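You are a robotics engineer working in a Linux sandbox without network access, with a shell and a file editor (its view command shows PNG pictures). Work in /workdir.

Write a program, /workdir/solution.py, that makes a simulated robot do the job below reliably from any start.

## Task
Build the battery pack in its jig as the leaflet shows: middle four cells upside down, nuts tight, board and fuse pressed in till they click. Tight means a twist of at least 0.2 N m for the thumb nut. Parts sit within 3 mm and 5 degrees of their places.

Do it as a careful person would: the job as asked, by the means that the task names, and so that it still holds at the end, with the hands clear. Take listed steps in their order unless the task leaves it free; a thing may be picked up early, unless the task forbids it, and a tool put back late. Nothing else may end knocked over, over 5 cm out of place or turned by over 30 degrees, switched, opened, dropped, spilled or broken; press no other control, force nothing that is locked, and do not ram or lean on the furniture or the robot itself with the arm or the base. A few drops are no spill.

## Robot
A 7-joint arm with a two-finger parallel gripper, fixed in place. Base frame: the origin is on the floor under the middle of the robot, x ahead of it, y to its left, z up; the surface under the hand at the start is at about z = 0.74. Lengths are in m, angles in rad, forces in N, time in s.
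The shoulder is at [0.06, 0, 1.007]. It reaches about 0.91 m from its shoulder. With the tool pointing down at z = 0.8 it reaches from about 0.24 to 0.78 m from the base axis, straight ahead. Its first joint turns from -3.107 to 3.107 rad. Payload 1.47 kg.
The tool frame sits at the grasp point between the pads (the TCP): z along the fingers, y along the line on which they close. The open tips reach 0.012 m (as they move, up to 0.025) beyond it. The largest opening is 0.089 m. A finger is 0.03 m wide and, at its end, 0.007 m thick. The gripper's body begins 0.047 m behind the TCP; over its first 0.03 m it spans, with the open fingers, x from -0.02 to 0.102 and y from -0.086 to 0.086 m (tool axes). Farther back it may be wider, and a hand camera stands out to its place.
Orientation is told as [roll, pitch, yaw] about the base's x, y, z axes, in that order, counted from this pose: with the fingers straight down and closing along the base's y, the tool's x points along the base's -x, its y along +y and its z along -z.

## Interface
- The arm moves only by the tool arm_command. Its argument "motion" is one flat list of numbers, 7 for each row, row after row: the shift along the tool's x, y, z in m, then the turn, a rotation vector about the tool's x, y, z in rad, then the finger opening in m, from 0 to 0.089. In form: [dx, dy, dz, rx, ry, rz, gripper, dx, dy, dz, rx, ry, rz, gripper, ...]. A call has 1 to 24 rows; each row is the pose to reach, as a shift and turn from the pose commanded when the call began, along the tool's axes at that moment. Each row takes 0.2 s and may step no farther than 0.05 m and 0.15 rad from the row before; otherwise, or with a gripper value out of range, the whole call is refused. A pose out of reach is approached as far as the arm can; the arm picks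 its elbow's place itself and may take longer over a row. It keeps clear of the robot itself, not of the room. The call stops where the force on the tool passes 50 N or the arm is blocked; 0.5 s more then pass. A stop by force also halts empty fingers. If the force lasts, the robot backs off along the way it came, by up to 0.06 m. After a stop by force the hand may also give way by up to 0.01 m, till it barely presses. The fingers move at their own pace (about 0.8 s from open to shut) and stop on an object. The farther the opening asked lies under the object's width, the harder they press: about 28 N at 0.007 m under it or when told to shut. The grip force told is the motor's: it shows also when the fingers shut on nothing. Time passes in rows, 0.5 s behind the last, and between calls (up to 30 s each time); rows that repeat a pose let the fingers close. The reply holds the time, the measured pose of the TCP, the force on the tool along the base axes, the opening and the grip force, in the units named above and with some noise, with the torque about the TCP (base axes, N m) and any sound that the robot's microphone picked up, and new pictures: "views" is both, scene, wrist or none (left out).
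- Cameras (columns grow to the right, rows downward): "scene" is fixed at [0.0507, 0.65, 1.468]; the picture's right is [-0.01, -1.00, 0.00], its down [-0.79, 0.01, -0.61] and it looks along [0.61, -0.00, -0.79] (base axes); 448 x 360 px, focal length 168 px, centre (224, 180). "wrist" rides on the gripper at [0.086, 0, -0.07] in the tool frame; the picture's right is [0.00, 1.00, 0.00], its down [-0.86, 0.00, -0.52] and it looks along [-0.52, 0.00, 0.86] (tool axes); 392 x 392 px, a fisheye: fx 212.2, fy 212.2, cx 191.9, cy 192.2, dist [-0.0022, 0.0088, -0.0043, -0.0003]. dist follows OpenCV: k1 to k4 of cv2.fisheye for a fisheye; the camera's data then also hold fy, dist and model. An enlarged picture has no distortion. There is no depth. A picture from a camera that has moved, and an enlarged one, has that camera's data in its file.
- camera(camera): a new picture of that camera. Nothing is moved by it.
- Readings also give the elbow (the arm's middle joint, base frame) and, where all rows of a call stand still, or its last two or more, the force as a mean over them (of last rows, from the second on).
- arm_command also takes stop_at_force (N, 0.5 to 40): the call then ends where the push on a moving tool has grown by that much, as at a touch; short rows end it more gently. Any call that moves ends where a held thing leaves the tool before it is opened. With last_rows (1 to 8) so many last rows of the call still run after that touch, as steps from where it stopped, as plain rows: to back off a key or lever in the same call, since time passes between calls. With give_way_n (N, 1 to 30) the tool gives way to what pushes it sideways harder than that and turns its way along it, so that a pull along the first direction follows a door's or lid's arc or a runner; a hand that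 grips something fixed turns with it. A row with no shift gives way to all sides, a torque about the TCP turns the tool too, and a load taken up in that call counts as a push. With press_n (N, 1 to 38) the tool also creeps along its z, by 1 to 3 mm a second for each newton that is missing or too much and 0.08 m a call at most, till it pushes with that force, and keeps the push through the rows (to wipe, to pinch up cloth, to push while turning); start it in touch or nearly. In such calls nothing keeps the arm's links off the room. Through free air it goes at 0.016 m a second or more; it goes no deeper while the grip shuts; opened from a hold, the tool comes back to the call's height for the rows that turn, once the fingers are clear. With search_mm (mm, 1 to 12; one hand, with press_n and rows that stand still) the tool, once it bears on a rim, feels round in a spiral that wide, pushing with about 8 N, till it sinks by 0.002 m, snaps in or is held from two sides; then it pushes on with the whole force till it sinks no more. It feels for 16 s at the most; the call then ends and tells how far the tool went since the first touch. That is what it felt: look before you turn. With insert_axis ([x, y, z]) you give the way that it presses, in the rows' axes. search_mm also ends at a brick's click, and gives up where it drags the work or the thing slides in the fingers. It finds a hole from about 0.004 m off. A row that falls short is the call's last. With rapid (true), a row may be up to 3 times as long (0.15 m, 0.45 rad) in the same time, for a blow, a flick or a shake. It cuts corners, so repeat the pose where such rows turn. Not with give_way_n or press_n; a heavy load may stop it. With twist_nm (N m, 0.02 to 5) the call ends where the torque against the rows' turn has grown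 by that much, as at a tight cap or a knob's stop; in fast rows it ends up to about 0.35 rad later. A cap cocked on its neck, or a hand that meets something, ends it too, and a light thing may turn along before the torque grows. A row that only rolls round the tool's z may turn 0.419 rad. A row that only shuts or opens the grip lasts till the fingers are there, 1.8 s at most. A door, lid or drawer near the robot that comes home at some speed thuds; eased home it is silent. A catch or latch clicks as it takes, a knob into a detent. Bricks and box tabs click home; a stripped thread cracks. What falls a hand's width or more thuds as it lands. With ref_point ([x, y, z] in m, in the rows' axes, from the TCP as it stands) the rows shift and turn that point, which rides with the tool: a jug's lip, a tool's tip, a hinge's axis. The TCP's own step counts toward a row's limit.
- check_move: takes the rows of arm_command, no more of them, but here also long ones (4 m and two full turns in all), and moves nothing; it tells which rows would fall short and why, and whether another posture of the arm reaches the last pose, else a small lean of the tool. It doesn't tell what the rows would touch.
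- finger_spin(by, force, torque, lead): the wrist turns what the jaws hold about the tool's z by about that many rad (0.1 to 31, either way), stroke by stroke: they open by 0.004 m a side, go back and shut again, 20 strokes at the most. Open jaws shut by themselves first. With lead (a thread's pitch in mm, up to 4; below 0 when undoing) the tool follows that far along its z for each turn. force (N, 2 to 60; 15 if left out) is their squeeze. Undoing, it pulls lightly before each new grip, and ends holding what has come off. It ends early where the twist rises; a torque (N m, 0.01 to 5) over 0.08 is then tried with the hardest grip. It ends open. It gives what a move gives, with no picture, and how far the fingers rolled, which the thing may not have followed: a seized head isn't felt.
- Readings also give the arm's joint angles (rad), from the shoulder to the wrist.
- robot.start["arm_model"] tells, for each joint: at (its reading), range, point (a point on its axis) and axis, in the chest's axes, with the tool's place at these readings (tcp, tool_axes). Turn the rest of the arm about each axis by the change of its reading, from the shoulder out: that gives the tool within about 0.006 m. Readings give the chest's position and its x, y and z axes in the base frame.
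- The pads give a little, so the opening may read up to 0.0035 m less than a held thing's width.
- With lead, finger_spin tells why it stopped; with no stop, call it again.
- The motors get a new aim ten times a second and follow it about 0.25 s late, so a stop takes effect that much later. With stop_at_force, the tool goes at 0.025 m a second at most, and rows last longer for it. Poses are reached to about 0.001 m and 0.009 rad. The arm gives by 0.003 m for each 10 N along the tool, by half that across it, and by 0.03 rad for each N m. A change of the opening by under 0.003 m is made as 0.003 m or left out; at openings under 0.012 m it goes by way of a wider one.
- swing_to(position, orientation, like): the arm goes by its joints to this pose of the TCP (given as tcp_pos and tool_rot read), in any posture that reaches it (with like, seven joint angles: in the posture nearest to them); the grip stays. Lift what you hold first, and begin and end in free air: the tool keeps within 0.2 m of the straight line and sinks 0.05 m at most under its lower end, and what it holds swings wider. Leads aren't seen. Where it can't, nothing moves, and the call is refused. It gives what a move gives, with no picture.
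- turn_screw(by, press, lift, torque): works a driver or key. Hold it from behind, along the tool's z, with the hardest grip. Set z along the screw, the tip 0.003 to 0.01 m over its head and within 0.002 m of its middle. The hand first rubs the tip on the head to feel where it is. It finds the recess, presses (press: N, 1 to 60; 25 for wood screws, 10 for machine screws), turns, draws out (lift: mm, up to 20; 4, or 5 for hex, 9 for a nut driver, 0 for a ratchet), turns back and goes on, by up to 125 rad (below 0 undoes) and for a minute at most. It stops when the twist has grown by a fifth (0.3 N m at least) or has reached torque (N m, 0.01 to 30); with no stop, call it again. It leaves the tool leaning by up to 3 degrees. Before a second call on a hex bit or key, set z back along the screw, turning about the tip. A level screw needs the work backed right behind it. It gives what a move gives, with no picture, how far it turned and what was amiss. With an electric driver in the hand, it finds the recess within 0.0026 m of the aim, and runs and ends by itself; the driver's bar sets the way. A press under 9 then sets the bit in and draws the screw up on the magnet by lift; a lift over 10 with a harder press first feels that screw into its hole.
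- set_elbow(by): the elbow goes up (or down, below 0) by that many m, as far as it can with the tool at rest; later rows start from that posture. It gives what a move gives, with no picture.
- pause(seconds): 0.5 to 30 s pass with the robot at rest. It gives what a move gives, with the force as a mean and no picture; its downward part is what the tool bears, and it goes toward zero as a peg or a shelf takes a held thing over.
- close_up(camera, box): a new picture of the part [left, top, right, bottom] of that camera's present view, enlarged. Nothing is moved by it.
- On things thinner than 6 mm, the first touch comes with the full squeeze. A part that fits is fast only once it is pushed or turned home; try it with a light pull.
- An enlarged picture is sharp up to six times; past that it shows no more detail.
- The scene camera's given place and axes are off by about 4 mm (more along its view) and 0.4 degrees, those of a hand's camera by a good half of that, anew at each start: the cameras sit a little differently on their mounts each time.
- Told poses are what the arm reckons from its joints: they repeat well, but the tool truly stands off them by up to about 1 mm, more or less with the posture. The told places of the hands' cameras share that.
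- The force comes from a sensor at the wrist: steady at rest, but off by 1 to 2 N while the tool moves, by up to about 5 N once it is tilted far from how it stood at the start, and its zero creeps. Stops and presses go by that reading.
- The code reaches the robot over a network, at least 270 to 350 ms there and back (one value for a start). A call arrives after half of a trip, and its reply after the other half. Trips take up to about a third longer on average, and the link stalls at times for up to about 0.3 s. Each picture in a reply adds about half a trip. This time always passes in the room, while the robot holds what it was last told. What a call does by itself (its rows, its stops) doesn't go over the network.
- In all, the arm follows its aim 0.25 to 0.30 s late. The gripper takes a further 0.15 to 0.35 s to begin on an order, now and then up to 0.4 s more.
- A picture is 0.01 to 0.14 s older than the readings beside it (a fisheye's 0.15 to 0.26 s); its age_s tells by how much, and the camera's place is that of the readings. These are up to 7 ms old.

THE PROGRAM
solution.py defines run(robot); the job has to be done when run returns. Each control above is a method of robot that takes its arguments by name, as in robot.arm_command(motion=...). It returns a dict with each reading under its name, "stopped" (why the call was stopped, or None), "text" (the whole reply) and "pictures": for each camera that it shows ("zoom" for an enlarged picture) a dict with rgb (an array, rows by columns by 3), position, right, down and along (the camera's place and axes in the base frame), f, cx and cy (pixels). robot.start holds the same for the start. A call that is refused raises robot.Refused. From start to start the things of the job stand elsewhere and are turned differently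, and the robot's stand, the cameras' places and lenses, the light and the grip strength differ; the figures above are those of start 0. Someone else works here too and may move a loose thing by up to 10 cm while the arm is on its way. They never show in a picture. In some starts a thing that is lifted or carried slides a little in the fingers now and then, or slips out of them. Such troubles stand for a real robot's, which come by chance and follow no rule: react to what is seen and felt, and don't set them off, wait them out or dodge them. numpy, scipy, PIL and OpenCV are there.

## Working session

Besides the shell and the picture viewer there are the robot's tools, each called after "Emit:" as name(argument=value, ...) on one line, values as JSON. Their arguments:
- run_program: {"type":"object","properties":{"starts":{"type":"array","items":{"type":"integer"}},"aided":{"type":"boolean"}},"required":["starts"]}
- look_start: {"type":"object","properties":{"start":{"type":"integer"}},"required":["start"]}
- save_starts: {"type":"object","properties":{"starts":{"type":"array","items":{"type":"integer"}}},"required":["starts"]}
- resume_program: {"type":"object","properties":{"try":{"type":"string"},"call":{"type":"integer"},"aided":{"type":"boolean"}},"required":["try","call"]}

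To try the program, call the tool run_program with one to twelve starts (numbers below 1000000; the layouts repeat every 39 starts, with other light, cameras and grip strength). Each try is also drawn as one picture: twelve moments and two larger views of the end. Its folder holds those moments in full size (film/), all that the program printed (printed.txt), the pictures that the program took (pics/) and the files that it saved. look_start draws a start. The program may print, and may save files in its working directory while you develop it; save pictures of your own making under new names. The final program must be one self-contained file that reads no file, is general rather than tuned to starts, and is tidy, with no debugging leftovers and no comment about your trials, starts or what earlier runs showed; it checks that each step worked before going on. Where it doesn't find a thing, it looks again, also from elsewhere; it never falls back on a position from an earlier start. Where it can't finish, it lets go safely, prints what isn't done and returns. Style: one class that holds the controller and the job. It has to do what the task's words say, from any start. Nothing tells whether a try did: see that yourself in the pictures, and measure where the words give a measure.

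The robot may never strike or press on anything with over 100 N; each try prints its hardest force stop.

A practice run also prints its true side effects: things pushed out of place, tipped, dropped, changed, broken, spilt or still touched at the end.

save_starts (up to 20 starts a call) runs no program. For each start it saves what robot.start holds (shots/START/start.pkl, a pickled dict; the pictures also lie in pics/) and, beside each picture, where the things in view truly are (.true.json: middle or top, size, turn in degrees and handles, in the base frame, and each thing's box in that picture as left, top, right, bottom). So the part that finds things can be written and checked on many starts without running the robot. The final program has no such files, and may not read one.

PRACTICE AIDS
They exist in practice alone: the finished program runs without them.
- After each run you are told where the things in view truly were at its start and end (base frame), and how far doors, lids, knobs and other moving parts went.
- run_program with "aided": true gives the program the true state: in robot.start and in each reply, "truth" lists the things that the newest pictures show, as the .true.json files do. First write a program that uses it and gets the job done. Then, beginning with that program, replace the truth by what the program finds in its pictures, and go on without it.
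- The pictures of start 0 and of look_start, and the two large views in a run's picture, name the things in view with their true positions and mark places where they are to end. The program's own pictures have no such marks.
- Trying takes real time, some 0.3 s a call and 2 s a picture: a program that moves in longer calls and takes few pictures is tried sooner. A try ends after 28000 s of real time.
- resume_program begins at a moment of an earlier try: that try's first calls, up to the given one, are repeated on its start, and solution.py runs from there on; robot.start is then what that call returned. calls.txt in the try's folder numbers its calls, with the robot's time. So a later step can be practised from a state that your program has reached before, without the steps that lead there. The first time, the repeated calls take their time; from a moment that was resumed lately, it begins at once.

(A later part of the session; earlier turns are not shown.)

```bash
cd /workdir; cat src/4_arm.py
```

```text
# ---------------------------------------------------------------- the job

CRUISE = TABLE + 0.135
HOVER = 0.06
ATTEMPTS = 5
SPARE = 0.013
RAKE = 0.012
MAP_STEP, MAP_REACH = 0.004, 1.1
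FIXED = (LEAFLET, JIG, TRAY, REST)
CARRIERS = (LID, UPPER, BOARD)
ON_SURFACE = [0.01, 0.01, 0.0002, 0.002, 0.002, 0.2]
ANYHOW = [0.005, 0.005, 0.005, 0.1, 0.1, 0.2]
IN_PLACE = [0.001, 0.001, 0.0004, 0.005, 0.005, 0.01]
GIVE = np.array([0.00015, 0.00015, 0.0003])
PROBES = [(0, 0), (1.4, 0), (-1.4, 0), (0, 1.4), (0, -1.4), (2.8, 0), (-2.8, 0), (2, 2), (-2, -2), (2, -2), (-2, 2)]
TIGHT = 0.35
SEEN = 0.25


class PackBuilder:
    """Drives the arm, keeps a map of the things on the table and builds the pack.

    A step that doesn't work out raises RuntimeError and is then tried again.
    """

    def __init__(self, robot):
        self.robot, self.arm = robot, arm_of(robot.start)
        self.things, self.shunned, self.avoided = [], [], []
        self.jig = self.held = self.grasp = None
        self.clicked, self.idle = False, np.zeros(3)
        self.mat = np.zeros((round(2 * MAP_REACH / MAP_STEP),) * 2, bool)
        self.note(robot.start)
        self.aim, self.opening = self.tool, OPEN
        self.lens = robot.start["pictures"]["wrist"]
        self.mount, self.mount_error = inv(self.tool) @ camera_pose(self.lens), np.eye(4)

    # ------------------------------------------------------------ moving

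    def note(self, reply):
        self.tool = pose(*reply["tcp_pos"])
        self.tool[:3, :3] = Rotation.from_euler("xyz", reply["tool_rot"]).as_matrix() @ FINGERS_DOWN
        self.joints, self.gap = np.array(reply["joint angles"]), reply["finger_gap"]
        self.force = np.array(reply["contact_force"])
        self.clicked |= any(sound in str(reply.get("heard")) for sound in ("snap", "click"))
        if self.held:
            self.held.pose = self.tool @ inv(self.grasp.tool)
        return reply

    def call(self, control, **arguments):
        """Runs one of the robot's controls that move, and notes its readings."""
        try:
            return self.note(getattr(self.robot, control)(**arguments))
        except self.robot.Refused as refusal:
            raise RuntimeError(f"{control} was refused: {refusal}") from None

    def follow(self, way, **options):
        """Goes through these poses, a row for each. Gives the reply; "stopped" tells of a stop."""
        for first in range(0, len(way), 24):
            rows = [[*untwist(inv(self.aim) @ T), self.opening] for T in way[first:first + 24]]
            reply = self.call("arm_command", motion=np.ravel(rows).tolist(), **options)
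            self.aim = way[first + len(rows) - 1]
            if reply["stopped"] or norm(self.aim[:3, 3] - self.tool[:3, 3]) > 0.002:
                self.aim = self.tool
            if reply["stopped"]:
                break
        if self.held and (self.gap < self.grasp.width - 0.005 or "left the tool" in (reply["stopped"] or "")):
            self.forget(self.held)
            name, self.held = self.held.part.name, None
            raise RuntimeError(f"the {name} slipped out of the fingers")
        return reply

    def line(self, start, goal, pace):
        step = untwist(inv(start) @ goal)
        count = int(np.ceil(max(norm(step[:3]) / pace, norm(step[3:]) / 0.12, 0.5)))
        return [start @ twist(step * k / count) for k in range(1, count + 1)]

    def move(self, goal, pace=0.03):
        """Goes straight to a pose through free air."""
        for _ in range(2):
            stopped = self.follow(self.line(self.aim, goal, pace))["stopped"]
            if stopped or norm(goal[:3, 3] - self.tool[:3, 3]) < 0.002:
                break
        if stopped or norm(goal[:3, 3] - self.tool[:3, 3]) > 0.005:
            self.shunned.append(goal)
            raise RuntimeError(f"the arm didn't get where it should: {stopped}")

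    def feel(self, goal, force=6, pace=0.003):
        """Goes straight down to a pose, or till it touches something. Gives how far it stayed short."""
        self.idle = self.force
        self.follow(self.line(self.aim, goal, pace), stop_at_force=force)
        return self.tool[2, 3] - goal[2, 3]

    def push(self, force, way=0.01):
        """Presses down with this force, or till the tool has sunk by way, and gives way to the sides."""
        floor = self.tool[2, 3] - way
        for _ in range(16):
            excess = self.force - self.idle - [0, 0, force]
            if (abs(excess[2]) < 2.5 and norm(excess[:2]) < 4.5) or self.tool[2, 3] < floor:
                break
            step = self.tool[:3, :3] @ (GIVE * (excess @ self.tool[:3, :3]))
            step[2] = np.clip(step[2], -0.003, 0.008)
            self.follow([pose(*step) @ self.aim])
        self.aim = self.tool

    def settle(self, goal, within=0.00035):
        """Comes at a pose anew till it is met closely, as the arm leaves out very small steps."""
        for attempt in range(7):
            error = np.r_[goal[:2, 3] - self.tool[:2, 3], 0]
            turn = untwist(goal @ inv(self.tool))[3:]
            if norm(error) < within * (1 + attempt / 8) and norm(turn) < 0.007:
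                return
            offset = self.aim[:3, 3] - goal[:3, 3] if attempt else np.zeros(3)
            aim = pose(*(offset + error * min(attempt, 1) / 3)) @ goal
            aside = pose(*(0.003 * np.sign(error)[:2]), 0.003) @ aim @ pose(yaw=0.02 * (-1) ** attempt)
            self.follow([aside, aside, aim, aim])

    def grip(self, opening):
        self.opening = float(np.clip(opening, 0, OPEN))
        self.follow([self.aim])

    def aloft(self, tool):
        """The pose over this one at which the hand and its load clear all but the leaflet."""
        tool = raised(tool, max(0.0, CRUISE - self.body(tool)[:, 2].min()))
        inward = np.r_[self.arm.points[0, :2] - tool[:2, 3], 0]
        for way in (0, 0.01, -0.01, 0.02, -0.02, 0.04, -0.04, 0.07, -0.07):
            shifted = pose(*inward / norm(inward) * way) @ tool
            if posture(self.arm, shifted) is not None:
                return shifted
        return tool

    def swing(self, goal, splits=3):
        """Goes to a pose by the joints, by way of further poses where the direct way isn't clear."""
        joints = posture(self.arm, goal)
        if joints is None:
            raise RuntimeError("a pose is out of reach")
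        way = [forward(self.arm, angles)[0] for angles in np.linspace(self.joints, joints, 17)]
        if self.is_clear(way[1:-1], 0.015):
            angles = Rotation.from_matrix(goal[:3, :3] @ FINGERS_DOWN).as_euler("xyz")
            try:
                reply = self.call("swing_to", position=goal[:3, 3].tolist(), orientation=angles.tolist(),
                                  like=joints.tolist())
            except RuntimeError:
                pass
            else:
                self.aim = self.tool if reply["stopped"] else goal
                if reply["stopped"]:
                    self.follow([self.aim])
                    raise RuntimeError(f"a swing was stopped: {reply['stopped']}")
                return
        if not splits:
            self.shunned.append(goal)
            raise RuntimeError("there is no clear way to a pose")
        middle, shoulder = way[8].copy(), self.arm.points[0, :2]
        out = (way[0][:2, 3] + goal[:2, 3]) / 2 - shoulder
        middle[:2, 3] = shoulder + out * np.clip(norm(out), 0.42, 0.52) / norm(out)
        middle[2, 3] = max(way[0][2, 3], goal[2, 3]) + 0.02
        self.swing(self.aloft(middle), splits - 1)
        self.swing(goal, splits - 1)

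    def travel(self, goal):
        """Goes to a pose: straight where it is near and the way is clear, else up, across and down."""
        near = apart(self.aim, goal) < 0.12 and angle_between(self.aim, goal) < 0.3
        if not (near and self.is_clear(self.line(self.aim, goal, 0.01), 0.006)):
            self.rise()
            self.swing(self.aloft(goal))
        if norm(untwist(inv(self.aim) @ goal)) > 1e-4:
            self.move(goal)

    def rise(self):
        over = self.aloft(self.aim)
        if over[2, 3] > self.aim[2, 3] + 0.005:
            self.move(over)

    # ------------------------------------------------------------ room for the hand

    def body(self, tool):
        """Points on the hand and on what it holds, with the tool at this pose."""
        points = list(hand_skin(round(self.gap, 3)))
        if self.held:
            points.append(apply(inv(self.grasp.tool), self.held.part.skin))
        return apply(tool, np.vstack(points))

    def room(self, points, own=None):
        """The least distance, up to 3 cm, of these points from the table and the things on the map."""
        least = min(0.03, points[:, 2].min() - TABLE)
        for thing in self.things:
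            if thing is not own and thing is not self.held and thing.part is not TUMBLED:
                ends = apply(thing.pose, thing.part.corners)
                near = points[((points > ends.min(0) - least) & (points < ends.max(0) + least)).all(1)]
                if len(near):
                    near = apply(inv(thing.pose), near)
                    least = min(least, *[distance_to(solid, near).min() for solid in thing.part.solids])
        return least

    def is_clear(self, way, margin):
        return all(self.room(self.body(tool)) > margin for tool in way)

    def has_room(self, tool, width, spare, own=None):
        """Whether the hand, gripping this width and opened by spare, keeps clear of everything."""
        for gap in (width + spare, width):
            fingers, rest = (apply(tool, points) for points in hand_skin(round(gap, 3)))
            if self.room(fingers + [0, 0, 0.0015], own) < 0.002 or self.room(rest, own) < 0.007:
                return False
        return True

    def reaches(self, tool):
        """Whether the arm gets to this pose and to the one from which it comes down to it."""
        if any(apart(tool, bad) < 0.02 and angle_between(tool, bad) < 0.1 for bad in self.shunned):
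            return False
        low = posture(self.arm, tool)
        high = None if low is None else posture(self.arm, raised(tool, HOVER))
        return high is not None and np.abs(high - low).max() < 0.8

    def equals(self, part, T):
        """The poses that a part's symmetry makes the same as T."""
        return [T @ pose(yaw=yaw) for yaw in turns((part.symmetry or 24) if upright(T) else 1)]

    def ways_to_take(self, thing, grasps, shift=np.eye(4)):
        """The poses of a (shifted) thing, grasps and openings with which the hand can take it, best first."""
        for grasp in grasps:
            poses = [T for T in self.equals(thing.part, shift @ thing.pose) if self.reaches(T @ grasp.tool)]
            poses.sort(key=lambda T: angle_between(T @ grasp.tool, self.aim))
            for spare, T in product((SPARE + 0.005, SPARE, SPARE - 0.006), poses):
                if self.has_room(T @ grasp.tool, grasp.width, spare, thing):
                    yield T, grasp, min(spare, SPARE)

    def free_spots(self, size):
        """Places on the mat, in easy reach, with this much room around them; the roomiest first."""
        free = self.mat.astype(np.uint8)
        for thing in self.things:
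            if thing is not self.held:
                corners = (apply(thing.pose, thing.part.corners)[:, 1::-1] + MAP_REACH) / MAP_STEP
                cv2.fillConvexPoly(free, cv2.convexHull(corners.astype(np.int32)), 0)
        for spot in self.avoided:
            cv2.circle(free, [int(v) for v in (spot[::-1] + MAP_REACH) / MAP_STEP], 3, 0, -1)
        room = cv2.distanceTransform(free, cv2.DIST_L2, 5)[::5, ::5] * MAP_STEP
        spots, room = np.argwhere(room > size) * 5 * MAP_STEP - MAP_REACH, room[room > size]
        radius = norm(spots - self.arm.points[0, :2], axis=1)
        cost = 0.05 * norm(spots - self.jig.pose[:2, 3], axis=1) - np.minimum(room, 0.08)
        easy = (radius > 0.33) & (radius < 0.62)
        return spots[easy][cost[easy].argsort()][:60]
```

```bash
cd /workdir; cat src/5_see.py
```

```text
    # ------------------------------------------------------------ looking

    def view_of(self, picture):
        self.tool = camera_pose(picture) @ inv(self.mount)
        if self.held:
            self.held.pose = self.tool @ inv(self.grasp.tool)
        view = make_view(picture, camera_pose(picture) @ self.mount_error)
        view.blockers = [(None, self.tool, hand_solids(self.gap))]
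        view.blockers += [(thing, thing.pose, thing.part.solids) for thing in self.things]
        return view

    def close_up(self, points):
        """An enlarged view of the place of these points."""
        pixels = project(make_view(self.lens, self.tool @ self.mount @ self.mount_error), points)
        size = len(self.lens["rgb"])
        half = np.clip(np.ptp(pixels, axis=0).max() / 2 + 10, size / 12, size / 2 - 30)
        middle = np.clip((pixels.min(0) + pixels.max(0)) / 2, half, size - half)
        reply = self.robot.close_up(camera="wrist", box=[int(v) for v in (*middle - half, *middle + half)])
        return self.view_of(reply["pictures"]["zoom"])

    def viewpoint(self, target, heading, tilt, distance):
        """The tool's pose at which the camera looks at a point from this far."""
        tool = tool_pose(0, 0, 0, heading, tilt)
        return pose(*(target - apply(tool @ self.mount, [0, 0, distance]))) @ tool

    def viewpoints(self, target, distance):
        """The free poses from which the camera looks down at a point, the handiest first."""
        tools = [self.viewpoint(target, heading_of(self.aim) + turn, tilt, distance)
                 for tilt in (15, 0, 30, 45, 60) for turn in sorted(wrap(turns(12)), key=abs)]
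        tools = [tool for tool in tools if self.reaches(tool) and self.is_clear([tool], 0.015)]
        if not tools:
            raise RuntimeError("a thing lies where it can't be looked at")
        return tools

    def covered(self, view):
        """The pixels that show the hand, its load or the fisheye's rim."""
        size = len(view.image)
        steps = np.arange(1.5, size, 4)
        pixels, eye = np.stack(np.meshgrid(steps, steps), -1), view.camera[:3, 3]
        far = apply(view.camera, 0.5 * rays(view, pixels))
        mask = norm(pixels - view.centre, axis=-1) > view.f[0]
        for thing, T, solids in view.blockers:
            if thing is None or thing is self.held:
                for solid in solids:
                    mask |= hides(solid, apply(inv(T), eye), apply(inv(T), far))
        mask = cv2.resize(mask.astype(np.uint8), (size, size), interpolation=cv2.INTER_NEAREST)
        return cv2.dilate(mask, np.ones((7, 7), np.uint8)) > 0

    def look(self, picture=None):
        """Takes a picture and brings the map up to date with it."""
        view = self.view_of(picture or self.robot.camera(camera="wrist")["pictures"]["wrist"])
        view.plan = plan_of(view, self.covered(view))
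        seen = np.argwhere(view.plan[::2, ::2] == MAT) * 2 * MM - PLAN_REACH + view.camera[:2, 3]
        self.mat[self.on_map(seen)] = True
        view.blockers = [entry for entry in view.blockers if not entry[0] or not self.is_loose(entry[0])]
        for part in SOUGHT:
            if part is not JIG or not self.jig:
                self.update(view, part)
                view.blockers += [(thing, thing.pose, part.solids) for thing in self.loose(part)]
        return view

    def on_map(self, places):
        return tuple(np.clip((places + MAP_REACH) / MAP_STEP, 0, len(self.mat) - 1).astype(int).T)

    def is_loose(self, thing):
        return not thing.in_pack and thing is not self.held

    def loose(self, part):
        return [thing for thing in self.things if thing.part is part and self.is_loose(thing)]

    def add(self, part, T, score=1.0):
        self.things.append(SimpleNamespace(part=part, pose=T, score=score, doubts=0, in_pack=False))
        return self.things[-1]

    def forget(self, thing):
        self.things = [other for other in self.things if other is not thing]

    def update(self, view, part):
        """Moves, adds and drops the map's things of one kind by what a view shows."""
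        found = []
        for score, T in candidates(view, part, TABLE + 0.018 * (part is LID), 0.45):
            T = self.grounded(view, part, T)
            anchors = apply(T, part.marks[0][0]) + [0, 0, 0.002]
            if (in_sight(view, anchors) & steep(view, anchors, 1.4)).mean() > 0.6 and not self.clashes(part, T):
                found.append((score, T))
        middle, size = part.corners.mean(0), np.ptp(part.corners, axis=0)[:2].max()
        for thing in self.loose(part):
            away = [norm(apply(T, middle) - apply(thing.pose, middle)) for _, T in found]
            if away and min(away) < max(0.012, 0.15 * size):
                score, T = found.pop(int(np.argmin(away)))
                if score > part.sure and (score > thing.score or min(away) > 0.0035):
                    thing.pose, thing.score = self.refined(view, thing, T), score
            elif part not in FIXED and (self.in_plain_sight(view, thing) or self.clashes(part, thing.pose)):
                self.forget(thing)
                self.trace_('gone', thing)  #DBG
        for score, T in found:
            if score > part.sure:
                thing = self.add(part, T, score)
                thing.pose = self.refined(view, thing, T)
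                self.trace_('new', thing)  #DBG
        for thing in sorted(self.loose(part), key=lambda thing: -thing.score)[1:] if part in FIXED else ():
            self.forget(thing)
        for lid in self.loose(LID) if part is LID else ():
            rest = (self.loose(REST) or [self.add(REST, lid.pose)])[0]
            rest.pose = lid.pose if apart(rest.pose, lid.pose) < 0.015 else rest.pose

    def clashes(self, part, T):
        """Whether a part at this pose would stand inside a big thing that stays put, or is a piece of another."""
        if part in FIXED or part is LID:
            return False
        if part is TUMBLED and any(norm(apply(thing.pose, points)[:, :2] - T[:2, 3], axis=1).min() < 0.023
                                   for thing in self.things for points, colours in thing.part.marks[:1]
                                   if colours & (RED | ORANGE) and thing.part is not TUMBLED):
            return True
        points = apply(T, part.skin)
        inside = [distance_to(solid, apply(inv(thing.pose), points)) < 0 for thing in self.things
                  if thing.part in FIXED and (thing.part, part) != (TRAY, CELL) for solid in thing.part.solids]
        return np.any(inside, 0).mean() > 0.15

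    def refined(self, view, thing, T):
        return fit([view], thing, T, ON_SURFACE, 0.005)[0] if len(thing.part.skin) > 100 else T

    def in_plain_sight(self, view, thing):
        points = apply(thing.pose, np.vstack([points for points, _ in thing.part.marks]))
        shown = on_plan(view, points[:, 0] + 1j * points[:, 1], points[:, 2]) > 0
        return (in_sight(view, points + [0, 0, 0.002], thing) & steep(view, points, 1.0) & shown).mean() > 0.95

    def grounded(self, view, part, T):
        """A pose on the table, moved along the line of sight onto what the thing lies on."""
        if part in FIXED or part is LID:
            return T
        eye, seen = view.camera[:3, 3], apply(T, part.marks[0][0]).mean(0)
        for carrier in [thing for kind in CARRIERS + (TRAY, REST) if kind is not part for thing in self.loose(kind)]:
            middle, half, _ = carrier.part.solids[0]
            height = carrier.pose[2, 3] + middle[2] + half[2] - TABLE
            shift = (eye - seen) / (eye - seen)[2] * (0.004 if carrier.part is TRAY and part is CELL else height)
            if (np.abs(apply(inv(carrier.pose), seen + shift) - middle)[:2] < half[:2]).all():
                return pose(*shift) @ T
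        return T

    def measure(self, thing):
        """Measures a loose thing in a close-up. Tells whether it is what the map takes it for."""
        part, T = thing.part, thing.pose
        view, guesses = self.close_up(apply(T, part.corners)), [T]
        if part is SHORT_STRIP:
            guesses.append(T @ CROSSWISE)
        if part is LYING_CELL:
            guesses = [max((T, T @ UPSIDE_DOWN), key=lambda T: shows(view, apply(T, BAND), DARK))]
        if part is LID:
            way = view.camera[:3, 3] - T[:3, 3]
            guesses = [pose(*way / way[2] * (TABLE + height - T[2, 3])) @ T for height in (0.018, 0)]
        T, share = max((best_fit(view, thing, guesses, ON_SURFACE, reach) for reach in (0.003, 0.007)),
                       key=lambda result: result[1])
        if share < 0.7:
            tilted, more = fit([view], thing, T, ANYHOW)
            T, share = (tilted, more) if more > share + 0.15 else (T, share)
        self.debug('measure', view, thing, T, share)  #DBG
        if share > 0.5:
            thing.pose, thing.score = T, 2.0
        return share > 0.5

    def measure_tumbled(self, fuse):
        """Looks at a fuse from three sides and notes it as tumbled. Gives its body's axes; None if it is none."""
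        middle = apply(fuse.pose, fuse.part.corners.mean(0))
        tools, views = self.viewpoints(middle, 0.19), []
        self.opening = OPEN
        for _ in range(3):
            self.travel(max(tools, key=lambda tool: min((apart(tool @ self.mount, v.camera) for v in views), default=0)))
            views.append(self.close_up(middle + grid((-25, 25), (-25, 25), [0])))
        T, miss = min((fit_block(views, FUSE_BODY, colours, middle) for colours in (ORANGE, ORANGE | YELLOW)),
                      key=lambda result: result[1])
        print('   tumbled', self.robot.n, T[:3].round(3).tolist(), miss)  #DBG
        if miss > MM:
            fuse.doubts += 1
            return None
        self.things = [thing for thing in self.things if thing.part not in (FUSE, TUMBLED)] + [fuse]
        fuse.part, fuse.pose = TUMBLED, pose(*T[:3, 3])
        return T[:3, :3].T

    def check_hold(self):
        """Looks at the held thing and corrects where it is taken to sit in the fingers."""
        view = self.close_up(apply(self.held.pose, self.held.part.corners))
        pinch = self.tool @ pose(z=tip_of(self.gap) - 0.006)
        slacks = ([0.0005, 0.0003, 0.0005, 0.003, 0.006, 0.004], [0.003, 0.0005, 0.004, 0.03, 0.1, 0.01])
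        T, share = fit([view], self.held, self.held.pose, slacks[0], 0.002, pinch)
        best = share + 0.15
        for slide, turn in product((0, 0.005), (0, 8, -8)) if share < 0.65 else ():
            guess = raised(pinch @ pitch(turn) @ inv(pinch) @ self.held.pose, -slide)
            slipped, more = fit([view], self.held, guess, slacks[1], 0.004, pinch)
            if more > best:
                T, share, best = slipped, more, more
        self.debug('hold', view, self.held, T, share, pinch)  #DBG
        self.held.pose, self.grasp = T, SimpleNamespace(tool=inv(T) @ self.tool, width=self.grasp.width)
        return share > 0.35

    def sits(self, thing, target):
        """Measures a thing in the pack in a close-up. Tells whether it is at its place."""
        view = self.close_up(apply(target, thing.part.corners))
        T, share = fit([view], thing, target, IN_PLACE, 0.002)
        if share < 0.55:
            askew, more = fit([view], thing, target, ANYHOW, 0.006)
            T, share = (askew, more) if more > max(share + 0.2, 0.6) else (target, share)
        self.debug('sits', view, thing, T, share)  #DBG
        thing.pose, thing.score, middle = T, share, thing.part.corners.mean(0)
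        if thing.part in (CELL, LYING_CELL):
            top = T if T[2, 2] > 0 else T @ UPSIDE_DOWN
            if (shows(view, apply(top, circle(6.8, 70, 16)), RED) > 0.25) != (T[2, 2] > 0):
                return False
        return share > SEEN and norm(apply(T - target, middle)) < 0.0027 and angle_between(T, target) < np.radians(4.5)

    def survey(self, wide=False):
        """Looks over the table from a fan of places; wide, also from others, near and far."""
        shoulder = self.arm.points[0, :2]
        out = self.jig.pose[:2, 3] - shoulder
        fan = [(turn, 0.52, 1.02, 20) for turn in (40, 20, 0, -20, -40)]
        if wide:
            fan = [(turn, radius, 0.98, tilt) for radius, tilt, turns_ in (
                (0.56, 20, range(-60, 61, 20)), (0.34, 0, range(70, -71, -28))) for turn in turns_]
        if wrap(self.joints[0] - np.arctan2(out[1], out[0])) < 0:
            fan.reverse()
        for turn, radius, height, tilt in fan:
            azimuth = np.arctan2(out[1], out[0]) + np.radians(turn)
            tool = tool_pose(*shoulder + radius * np.array([np.cos(azimuth), np.sin(azimuth)]), height, azimuth, tilt)
            self.look_from(tool)

    def look_from(self, tool):
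        if self.reaches(tool) and self.is_clear([tool], 0.025):
            with suppress(RuntimeError):
                self.travel(tool)
            self.look()

    def find_jig(self):
        """Looks for the jig, first where the mat shows, then farther and farther round."""
        self.look(self.lens)
        shoulder, searched = self.arm.points[0, :2], False
        for turn in (0, -20, 20, 0, -45, 45, -80, 80):
            known = [thing.pose[:2, 3] for thing in self.loose(JIG)] or np.argwhere(self.mat) * MAP_STEP - MAP_REACH
            out = (np.mean(known, 0) if len(known) else self.tool[:2, 3]) - shoulder
            azimuth = np.arctan2(out[1], out[0]) + np.radians(turn if searched or not self.loose(JIG) else 0)
            searched = bool(self.loose(JIG))
            self.look_from(tool_pose(*shoulder + 0.44 * np.array([np.cos(azimuth), np.sin(azimuth)]), 1.05, azimuth, 26))
            if self.loose(JIG) and self.loose(LEAFLET):
                return
        if not self.loose(JIG):
            raise RuntimeError("the jig isn't to be seen")

    def calibrate(self):
        """Measures the jig from several sides, and with it how the camera sits on its mount."""
        jig = self.loose(JIG)[0]
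        middle, views = apply(jig.pose, [0, 0, 0.03]), []
        out = middle[:2] - self.arm.points[0, :2]
        self.mount_error = np.eye(4)
        for turn, tilt in ((-2.7, 0), (-1.6, 0), (0, 30), (0, -12), (1.6, 0), (2.7, 0)):
            tool = self.viewpoint(middle, np.arctan2(out[1], out[0]) + turn, tilt, 0.25)
            if self.reaches(tool) and self.is_clear([tool], 0.02):
                self.travel(tool)
                views.append(self.close_up(apply(jig.pose, grid((-112, 112), (-28, 28), [26]))))
        T, error, share = fit_mount(views, jig)
        for view in views[2:3]: self.debug('jig', view, jig, T, share)  #DBG
        if len(views) < 3 or share < 0.6:
            raise RuntimeError("the jig couldn't be measured")
        self.things = [thing for thing in self.things if thing.part in FIXED and thing.part is not REST]
        self.jig, self.mount_error, jig.pose, jig.in_pack = jig, error, T, True
```

```bash
cd /workdir; cat src/2_parts.py
```

```text
# ---------------------------------------------------------------- the parts
#
# A part has marks (points, with the colours that they show) to find it by, and edges to measure it
# by. An edge point is a row: place, tangent, outward direction and the colour step that is expected
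# from outside to inside (ANY where it isn't known). All sizes here are in mm.

MAT, GREY, DARK, RED, ORANGE, YELLOW, BLUE, TEAL, OTHER = (1 << k for k in range(9))
ANY = np.zeros(3)
BRIGHTER = np.ones(3) / 3
REDDER = np.array([1.0, -0.6, -0.4])
BLUER = np.array([0.0, -1.0, 1.0])
PALER = np.array([0.0, 0.4, 0.6])

POCKETS = [(x, y) for x in np.arange(-62.5, 63, 25) for y in (12.5, -12.5)]
STUDS = (-96, 96)


def but(colours):
    return 511 & ~colours


def circle(radius, z, count=8):
    return np.c_[radius * np.cos(turns(count)), radius * np.sin(turns(count)), np.full(count, z)] * MM


def border(hx, hy, z, nx, ny):
    return np.vstack([grid(np.linspace(-hx, hx, nx), (-hy, hy), [z]),
                      grid((-hx, hx), np.linspace(-hy, hy, ny + 2)[1:-1], [z])])


def edge_rows(points, tangent, outward, step):
    return np.hstack([np.broadcast_to(v, points.shape) for v in (points * MM, tangent, outward, step)])


def line(a, b, outward, step, count):
    a, b = np.array(a, float), np.array(b, float)
    points = a + np.outer(np.arange(1, count + 1) / (count + 1), b - a)
    return edge_rows(points, (b - a) / norm(b - a), outward, step)


def ring(x, y, z, radius, step, count=16):
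    out = circle(1 / MM, 0, count)
    return edge_rows(out * radius + [x, y, z], np.cross([0, 0, 1], out), out, step)


def rect(x0, x1, y0, y1, z, step, nx, ny):
    return np.vstack([line((x0, y0, z), (x1, y0, z), (0, -1, 0), step, nx),
                      line((x0, y1, z), (x1, y1, z), (0, 1, 0), step, nx),
                      line((x0, y0, z), (x0, y1, z), (-1, 0, 0), step, ny),
                      line((x1, y0, z), (x1, y1, z), (1, 0, 0), step, ny)])


def outline(low, high, eye, step, counts):
    """The edges of a block that stand against the background; counts for those along x, y and z."""
    ends, rows = np.array([low, high], float), [np.zeros((0, 12))]
    for k in np.nonzero(counts)[0]:
        i, j = (k + 1) % 3, (k + 2) % 3
        for si, sj in ((0, 0), (0, 1), (1, 0), (1, 1)):
            a, b, out = ends[0].copy(), ends[1].copy(), np.zeros(3)
            a[i] = b[i] = ends[si, i]
            a[j] = b[j] = ends[sj, j]
            out[i], out[j] = 2 * si - 1, 2 * sj - 1
            if ((eye - a)[i] * out[i] > 0) != ((eye - a)[j] * out[j] > 0):
                rows.append(line(a, b, out, step, counts[k]))
    return np.vstack(rows)


def flanks(x, y, z0, z1, radius, eye, step, count):
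    """The two lines along which an upright cylinder stands against the background."""
    way = eye[:2] - [x, y]
    if norm(way) < 1.5 * radius:
        return np.zeros((0, 12))
    angles = np.arctan2(way[1], way[0]) + np.array([-1, 1]) * np.arccos(radius / norm(way))
    outs = np.c_[np.cos(angles), np.sin(angles), [0, 0]]
    return np.vstack([line(o * radius + [x, y, z0], o * radius + [x, y, z1], o, step, count) for o in outs])


def facing(rows, eye):
    return rows[((eye * MM - rows[:, :3]) * rows[:, 6:9]).sum(1) > 0]


def jig_edges(eye):
    rows = [rect(104, 111, -26, 26, 25.8, REDDER, 2, 14)]
    rows += [ring(x, y, 25.8, 12.1, -BRIGHTER, 12) for x, y in POCKETS]
    for k, x in zip((-1, 1), STUDS):
        rows += [flanks(x, 0, 68, 90, 2.9, eye, ANY, 6), ring(x, 0, 62.8, 5.9, ANY, 12),
                 line((-105, 28 * k, 25.8), (105, 28 * k, 25.8), (0, k, 0), ANY, 20)]
    return rows


def cell_end(z, plus):
    if plus:
        return [ring(0, 0, z, 9.55, REDDER, 24), ring(0, 0, z, 4.3, PALER, 12)]
    return [ring(0, 0, z, 7.2, BRIGHTER, 24)]


def cell_edges(eye):
    band = facing(ring(0, 0, 9.65, 10.45, PALER, 20), eye)
    band[:, 6:9] = 0, 0, -1
    rows = [flanks(0, 0, 2, 68, 10.45, eye, ANY, 14), band]
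    for z, plus, seen in ((69.6, True, eye[2] > 80), (0.4, False, eye[2] < -10)):
        rows += cell_end(z, plus) if seen else [facing(ring(0, 0, z, 10.3, ANY, 24), eye)]
    return rows


def upper_edges(eye):
    return [outline((-112, -28, 0), (112, 28, 14), eye, ANY, (24, 8, 0)),
            rect(104, 111, -26, 26, 14, REDDER, 2, 12),
            rect(-75, 23.8, -25, 25, 14, ANY, 10, 8), rect(26.2, 75, -25, 25, 14, ANY, 5, 8),
            *[ring(x, 0, 14, 3.55, ANY, 10) for x in STUDS]]


def strip_edges(eye, half):
    rows = [rect(-half, half, -23.9, 23.9, 1.4, REDDER, int(half / 2), 12)]
    if abs(eye[1]) > 0.1 * eye[2]:
        y = np.sign(eye[1])
        rows += [line((-5.5, y, 20), (5.5, y, 20), (0, 0, 1), -BRIGHTER, 8),
                 line((8 * y, y, 4), (8 * y, y, 17), (y, 0, 0), -BRIGHTER, 6),
                 line((-8 * y, y, 4), (-8 * y, y, 17), (-y, 0, 0), -BRIGHTER, 6)]
    return rows


def lid_edges(eye):
    return [outline((-112, -28, 0), (112, 28, 5), eye, ANY, (24, 8, 0)),
            rect(105, 111, -26, 26, 5, np.array([0, -1, 0]), 2, 12),
            *[rect(x - 9.6, x + 9.6, -2.6, 2.6, 5, ANY, 6, 2) for x in (-25, 50)],
            *[ring(x, 0, 5, 3.55, ANY, 10) for x in STUDS]]


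def nut_edges(eye):
    return [ring(0, 0, 15, 12.1, ANY, 28), ring(0, 0, 15, 3.35, ANY, 14)]


def board_edges(eye):
    rows = [outline((-52, -22, 4), (52, 22, 5.6), eye, BLUER, (22, 10, 0))]
    rows += [line((-23, 13.1 * k, 18.8), (1, 13.1 * k, 18.8), (0, k, 0), BRIGHTER, 6) for k in (-1, 1)]
    rows += [rect(x - 8, x + 8, y - 0.8, y + 0.8, 10.8, np.array([1, 0, -0.3]), 4, 1)
             for x in (-37.5, 37.5) for y in (-3.5, 3.5)]
    return rows


def fuse_edges(eye):
    body = outline((-1.95, -9.15, 6.6), (1.95, 9.15, 14), eye, REDDER, (0, 10 * (eye[2] > 6), 4))
    head = outline((-2.7, -9.4, 16.7), (2.7, 9.4, 18.9), eye, REDDER, (0, 6, 0))
    rows = [body[body[:, 8] <= 0], head[head[:, 8] > 0]]
    for y in (-4.6, 4.6):
        blade = outline((-0.3, y - 2.65, 0), (0.3, y + 2.65, 6.5), eye, ANY, (0, 5, 3))
        blade = blade[blade[:, 8] <= 0]
        rows.append(blade[~hides(box(-2.1, 2.1, -9.3, 9.3, 6.5, 19), eye * MM, blade[:, :3])])
    return rows


def leaflet_edges(eye):
    return [line((-215, 0, 2), (215, 0, 2), (0, -1, 0), BRIGHTER, 30),
            *[line((215 * k, 0, 2), (215 * k, 70, 133), (k, 0, 0), BRIGHTER, 10) for k in (-1, 1)]]


def part(name, edges, solids, marks, symmetry=1, rest=np.eye(4), grasps=(), rough=(), sure=0.74):
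    """A kind of thing, resting in one way.

    symmetry is the number of equal turns about its z (0 where it is round), and rest its pose over
    the surface. Its grasps serve to put it into the pack, the rough ones only to move it about.
    It counts as seen where its marks agree with a picture by a share of sure.
    """
    points = np.vstack([skin(solid, 0.011) for solid in solids])
    return SimpleNamespace(name=name, edges=edges, solids=solids, marks=marks, symmetry=symmetry, rest=rest,
                           grasps=list(grasps), rough=list(rough), sure=sure, skin=points,
                           corners=np.array(list(product(*zip(points.min(0), points.max(0))))))


def strip(name, half):
    return part(name, lambda eye: strip_edges(eye, half),
                [box(-half, half, -24, 24, 0, 1.5), box(-8, 8, -1, 1, 0, 20)],
                [(border(half - 4, 20, 1.5, int(half / 5), 3), ORANGE),
                 (grid((-half - 4, half + 4), (-16, -8, 0, 8, 16), [1.5]), but(ORANGE)),
                 (grid(np.linspace(6 - half, half - 6, 6), (-28, 28), [1.5]), but(ORANGE))], 2,
                grasps=top_grasps(2, 7, leans=TILTS),
                rough=top_grasps(2, 5, leans=FAR) + top_grasps(16, 4, leans=TILTS + FAR, frame=CROSSWISE))


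def cell(name, marks, **more):
    return part(name, cell_edges, [box(-10.5, 10.5, -10.5, 10.5, 0, 70, 10.5)], marks, 0, **more)


TILTS = [(tilt, 0) for tilt in (0, 10, -10, 20, -20, 30)]
FAR = [(38, 0), (46, 0), (54, 0)]
ROLLS = [(tilt, roll) for roll in (4, -4, 8, -8) for tilt in (0, 12, -12, 24)]
CROSSWISE = pose(yaw=np.pi / 2)
UPSIDE_DOWN = pose(z=0.07, yaw=np.pi) @ pitch(180)
CELL_LYING = pose(z=0.0105) @ LYING @ pose(z=-0.035)
FUSE_LYING = pose(z=0.0022) @ pitch(87.5) @ pose(z=-0.012)
BAND = grid([-9], (-5.5, -2, 2, 5.5), (3, 6.5))
PLUS_END = [slant_grasp(21, tilt, 61, 7) for tilt in (60, 50, 65)]
MINUS_END = [slant_grasp(21, tilt, 61, 7, UPSIDE_DOWN) for tilt in (60, 50, 65)]

LEAFLET = part("leaflet", leaflet_edges,
               [box(-218, 218, 0.53 * z - 1, 160, z, z + 30) for z in range(0, 270, 30)],
               [(grid(np.linspace(-190, 190, 9), [4], [8]), GREY),
                (np.vstack([grid((-207, 207), [0.53 * z], [z]) for z in (15, 35, 55, 75)]), GREY),
                (grid(np.linspace(-200, 200, 11), [-14], [0]), MAT),
                (np.vstack([grid((-230, 230), [0.53 * z - 4], [z]) for z in (5, 20, 35)]), MAT)])
JIG = part("jig", jig_edges,
           [box(-140, 140, -40, 40, -8, 5), box(-120, 120, -37, 37, 0, 12), box(-112, 112, -28, 28, 0, 26),
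            *[box(x - 6, x + 6, -6, 6, 0, 63, 6) for x in STUDS],
            *[box(x - 3, x + 3, -3, 3, 0, 93, 3) for x in STUDS]],
           [(grid([107.5], (-20, -14, 14, 20), [26]), RED),
            (grid((-104, -84, 84), (-20, -14, 14, 20), [26]), DARK),
            (grid((-132, 132), (-14, -7, 7, 14), [0]), GREY | YELLOW),
            (grid((-90, -45, 0, 45, 90), (-56, 56), [5]), but(DARK))], rest=pose(z=0.008), sure=0.6)
TRAY = part("tray", lambda eye: [outline((-87, -66, 0), (87, 66, 21), eye, BRIGHTER, (20, 16, 0))],
            [box(-87, 87, -66, 66, 0, 21)],
            [(border(82, 61, 21, 7, 4), GREY | TEAL | RED), (grid((-42, 0, 42), (-21, 21), [21]), but(MAT)),
             (grid((-98, 98), (-40, -20, 0, 20, 40), [10]), but(GREY)),
             (grid((-60, -30, 0, 30, 60), (-77, 77), [10]), but(GREY))], 2, sure=0.7)
REST = part("lid rest", lambda eye: [outline((-90, -20, -18), (150, 20, 0), eye, BRIGHTER, (24, 6, 0))],
            [box(-90, 150, -20, 20, -18, 0), box(115, 150, -20, 20, 0, 8)],
            [(grid(np.linspace(-84, 144, 12), (-14, 0, 14), [0]), GREY),
             (grid(np.linspace(-80, 140, 8), (-26, 26), [-5]), but(GREY)),
             (grid((-98, 158), (-10, 0, 10), [-5]), but(GREY))], rest=pose(z=0.018))
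CELL = cell("cell", [(circle(6.5, 70), RED), (circle(13.5, 70), but(RED)), (grid([0], [0], (20, 35, 50)), but(MAT))],
            grasps=top_grasps(21, 59, headings=[0]) + top_grasps(21, 56, headings=[0], leans=TILTS[1::2]),
            rough=top_grasps(21, 52, headings=[0], leans=FAR), sure=0.9)
LYING_CELL = cell("lying cell", [(grid([-9], (-5, 0, 5), (63, 59, 13)), TEAL), (BAND, DARK),
                                 (grid([-10], [0], np.linspace(20, 52, 5)), TEAL | DARK | GREY),
                                 (np.vstack([grid([0], (-15, 15), (6, 20, 35, 50, 64)), grid([0], (-4, 4), (-9, 79))]),
                                  but(TEAL))],
                  rest=CELL_LYING, rough=top_grasps(21, 3, leans=TILTS + ROLLS, frame=inv(CELL_LYING)))
UPPER = part("upper cell holder", upper_edges,
             [box(-112, 112, -28, 28, 0, 9.2), *[box(-112, 112, y, y + 3, 0, 14) for y in (-28, 25)],
              *[box(*ends, -28, 28, 0, 14) for ends in ((-112, -75), (23.8, 26.2), (75, 112))]],
             [(grid([107.5], (-20, -10, 0, 10, 20), [14]), RED),
              (grid((-106, -85, 85), (-21, -12, 12, 21), [14]), GREY),
              (grid((-50, -25, 0, 50), [0], [9]), GREY), (border(121, 37, 7, 8, 2), but(GREY))],
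             grasps=top_grasps(56, 2, (0, 20, -20, 40, -40), leans=TILTS[:3] + ROLLS),
             rough=top_grasps(56, 2, (60, -60), leans=TILTS))
LID = part("clamp lid", lid_edges, [box(-112, 112, -28, 28, 0, 5)],
           [(grid([108], (-20, -10, 0, 10, 20), [5]), RED | ORANGE),
            (grid(np.linspace(-106, 96, 8), (-21, 21), [5]), YELLOW), (border(119, 35, 3, 8, 2), but(YELLOW))],
           grasps=top_grasps(56, -3, (0, 20, -20, 40, -40)) + top_grasps(56, 0.8, (0, 20, -20))
           + top_grasps(56, -6, (0, 30, -30), leans=TILTS[1:3] + ROLLS))
BOARD = part("circuit board", board_edges,
             [box(-52, 52, -22, 22, 0, 5.6), box(-23, 1, -13.1, 13.1, 0, 18.8), box(11, 21, -12, 12, 0, 14.8)],
             [(np.vstack([grid((-47, -36, 36, 47), (-17, 17), [5.6]), grid((-48, 48), (-10, 10), [5.6])]), BLUE),
              (grid((-19, -11, -3), (-9, 0, 9), [17]), GREY), (grid([16], (-8, -3, 3, 8), [14.8]), DARK),
              (border(57, 27, 4, 6, 2), but(BLUE))],
             grasps=top_grasps(26.2, 8, [-11], leans=TILTS),
             rough=top_grasps(26.2, 7.5, [-11], leans=FAR + ROLLS)
             + [grasp for along, heading in ((-10, 0), (10, np.pi))
                for grasp in top_grasps(44, 7.5, [along], [heading], FAR[1:], pose(-0.001) @ CROSSWISE)])
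LONG_STRIP, SHORT_STRIP = strip("long copper strip", 48.2), strip("short copper strip", 23.2)
NUT = part("thumb nut", nut_edges, [box(-13, 13, -13, 13, 0, 15, 13)],
           [(circle(8.5, 15, 10), YELLOW), (circle(17, 15, 10), but(YELLOW | GREY))], 0,
           grasps=top_grasps(26, 4, headings=[0]), rough=top_grasps(26, 2, headings=[0], leans=TILTS[1:] + FAR))
FUSE = part("fuse", fuse_edges, [box(-2.8, 2.8, -9.6, 9.6, 6.5, 19), box(-0.4, 0.4, -7.3, 7.3, 0, 6.5)],
            [(grid([-2], (-6.5, 0, 6.5), (9, 12.5, 16.5)), ORANGE), (grid([0], (-4.6, 4.6), (1.8, 3.6)), GREY),
             (grid([0], (-14, 14), (9, 12.5, 16)), but(ORANGE | RED)), (grid([0], (-5, 5), (1.5, 24)), but(ORANGE | RED))],
            2, FUSE_LYING, [slant_grasp(19, tilt, 13.5, 1.3) for tilt in (62, 57)],
            top_grasps(19, 0.8, (1, 9, -7), leans=TILTS[:1], frame=inv(FUSE_LYING))
            + top_grasps(19, 0.8, [1], leans=TILTS[1:] + FAR, frame=inv(FUSE_LYING), deep=4), sure=0.9)
FUSE_BODY = np.array([2.4, 9.3, 6.2]) * MM
TUMBLED = part("tumbled fuse", lambda eye: [np.zeros((0, 12))], [box(-8, 8, -8, 8, -6, 6, 8)],
               [(circle(2.5, 0, 6), ORANGE), (circle(18, 0, 16), but(ORANGE | RED))], 1, pose(z=0.009), sure=0.95)

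# Things are sought in this order: what may hide or carry another comes first.
SOUGHT = [LEAFLET, JIG, TRAY, CELL, UPPER, LID, REST, BOARD, LYING_CELL, LONG_STRIP, SHORT_STRIP, NUT, FUSE, TUMBLED]
```

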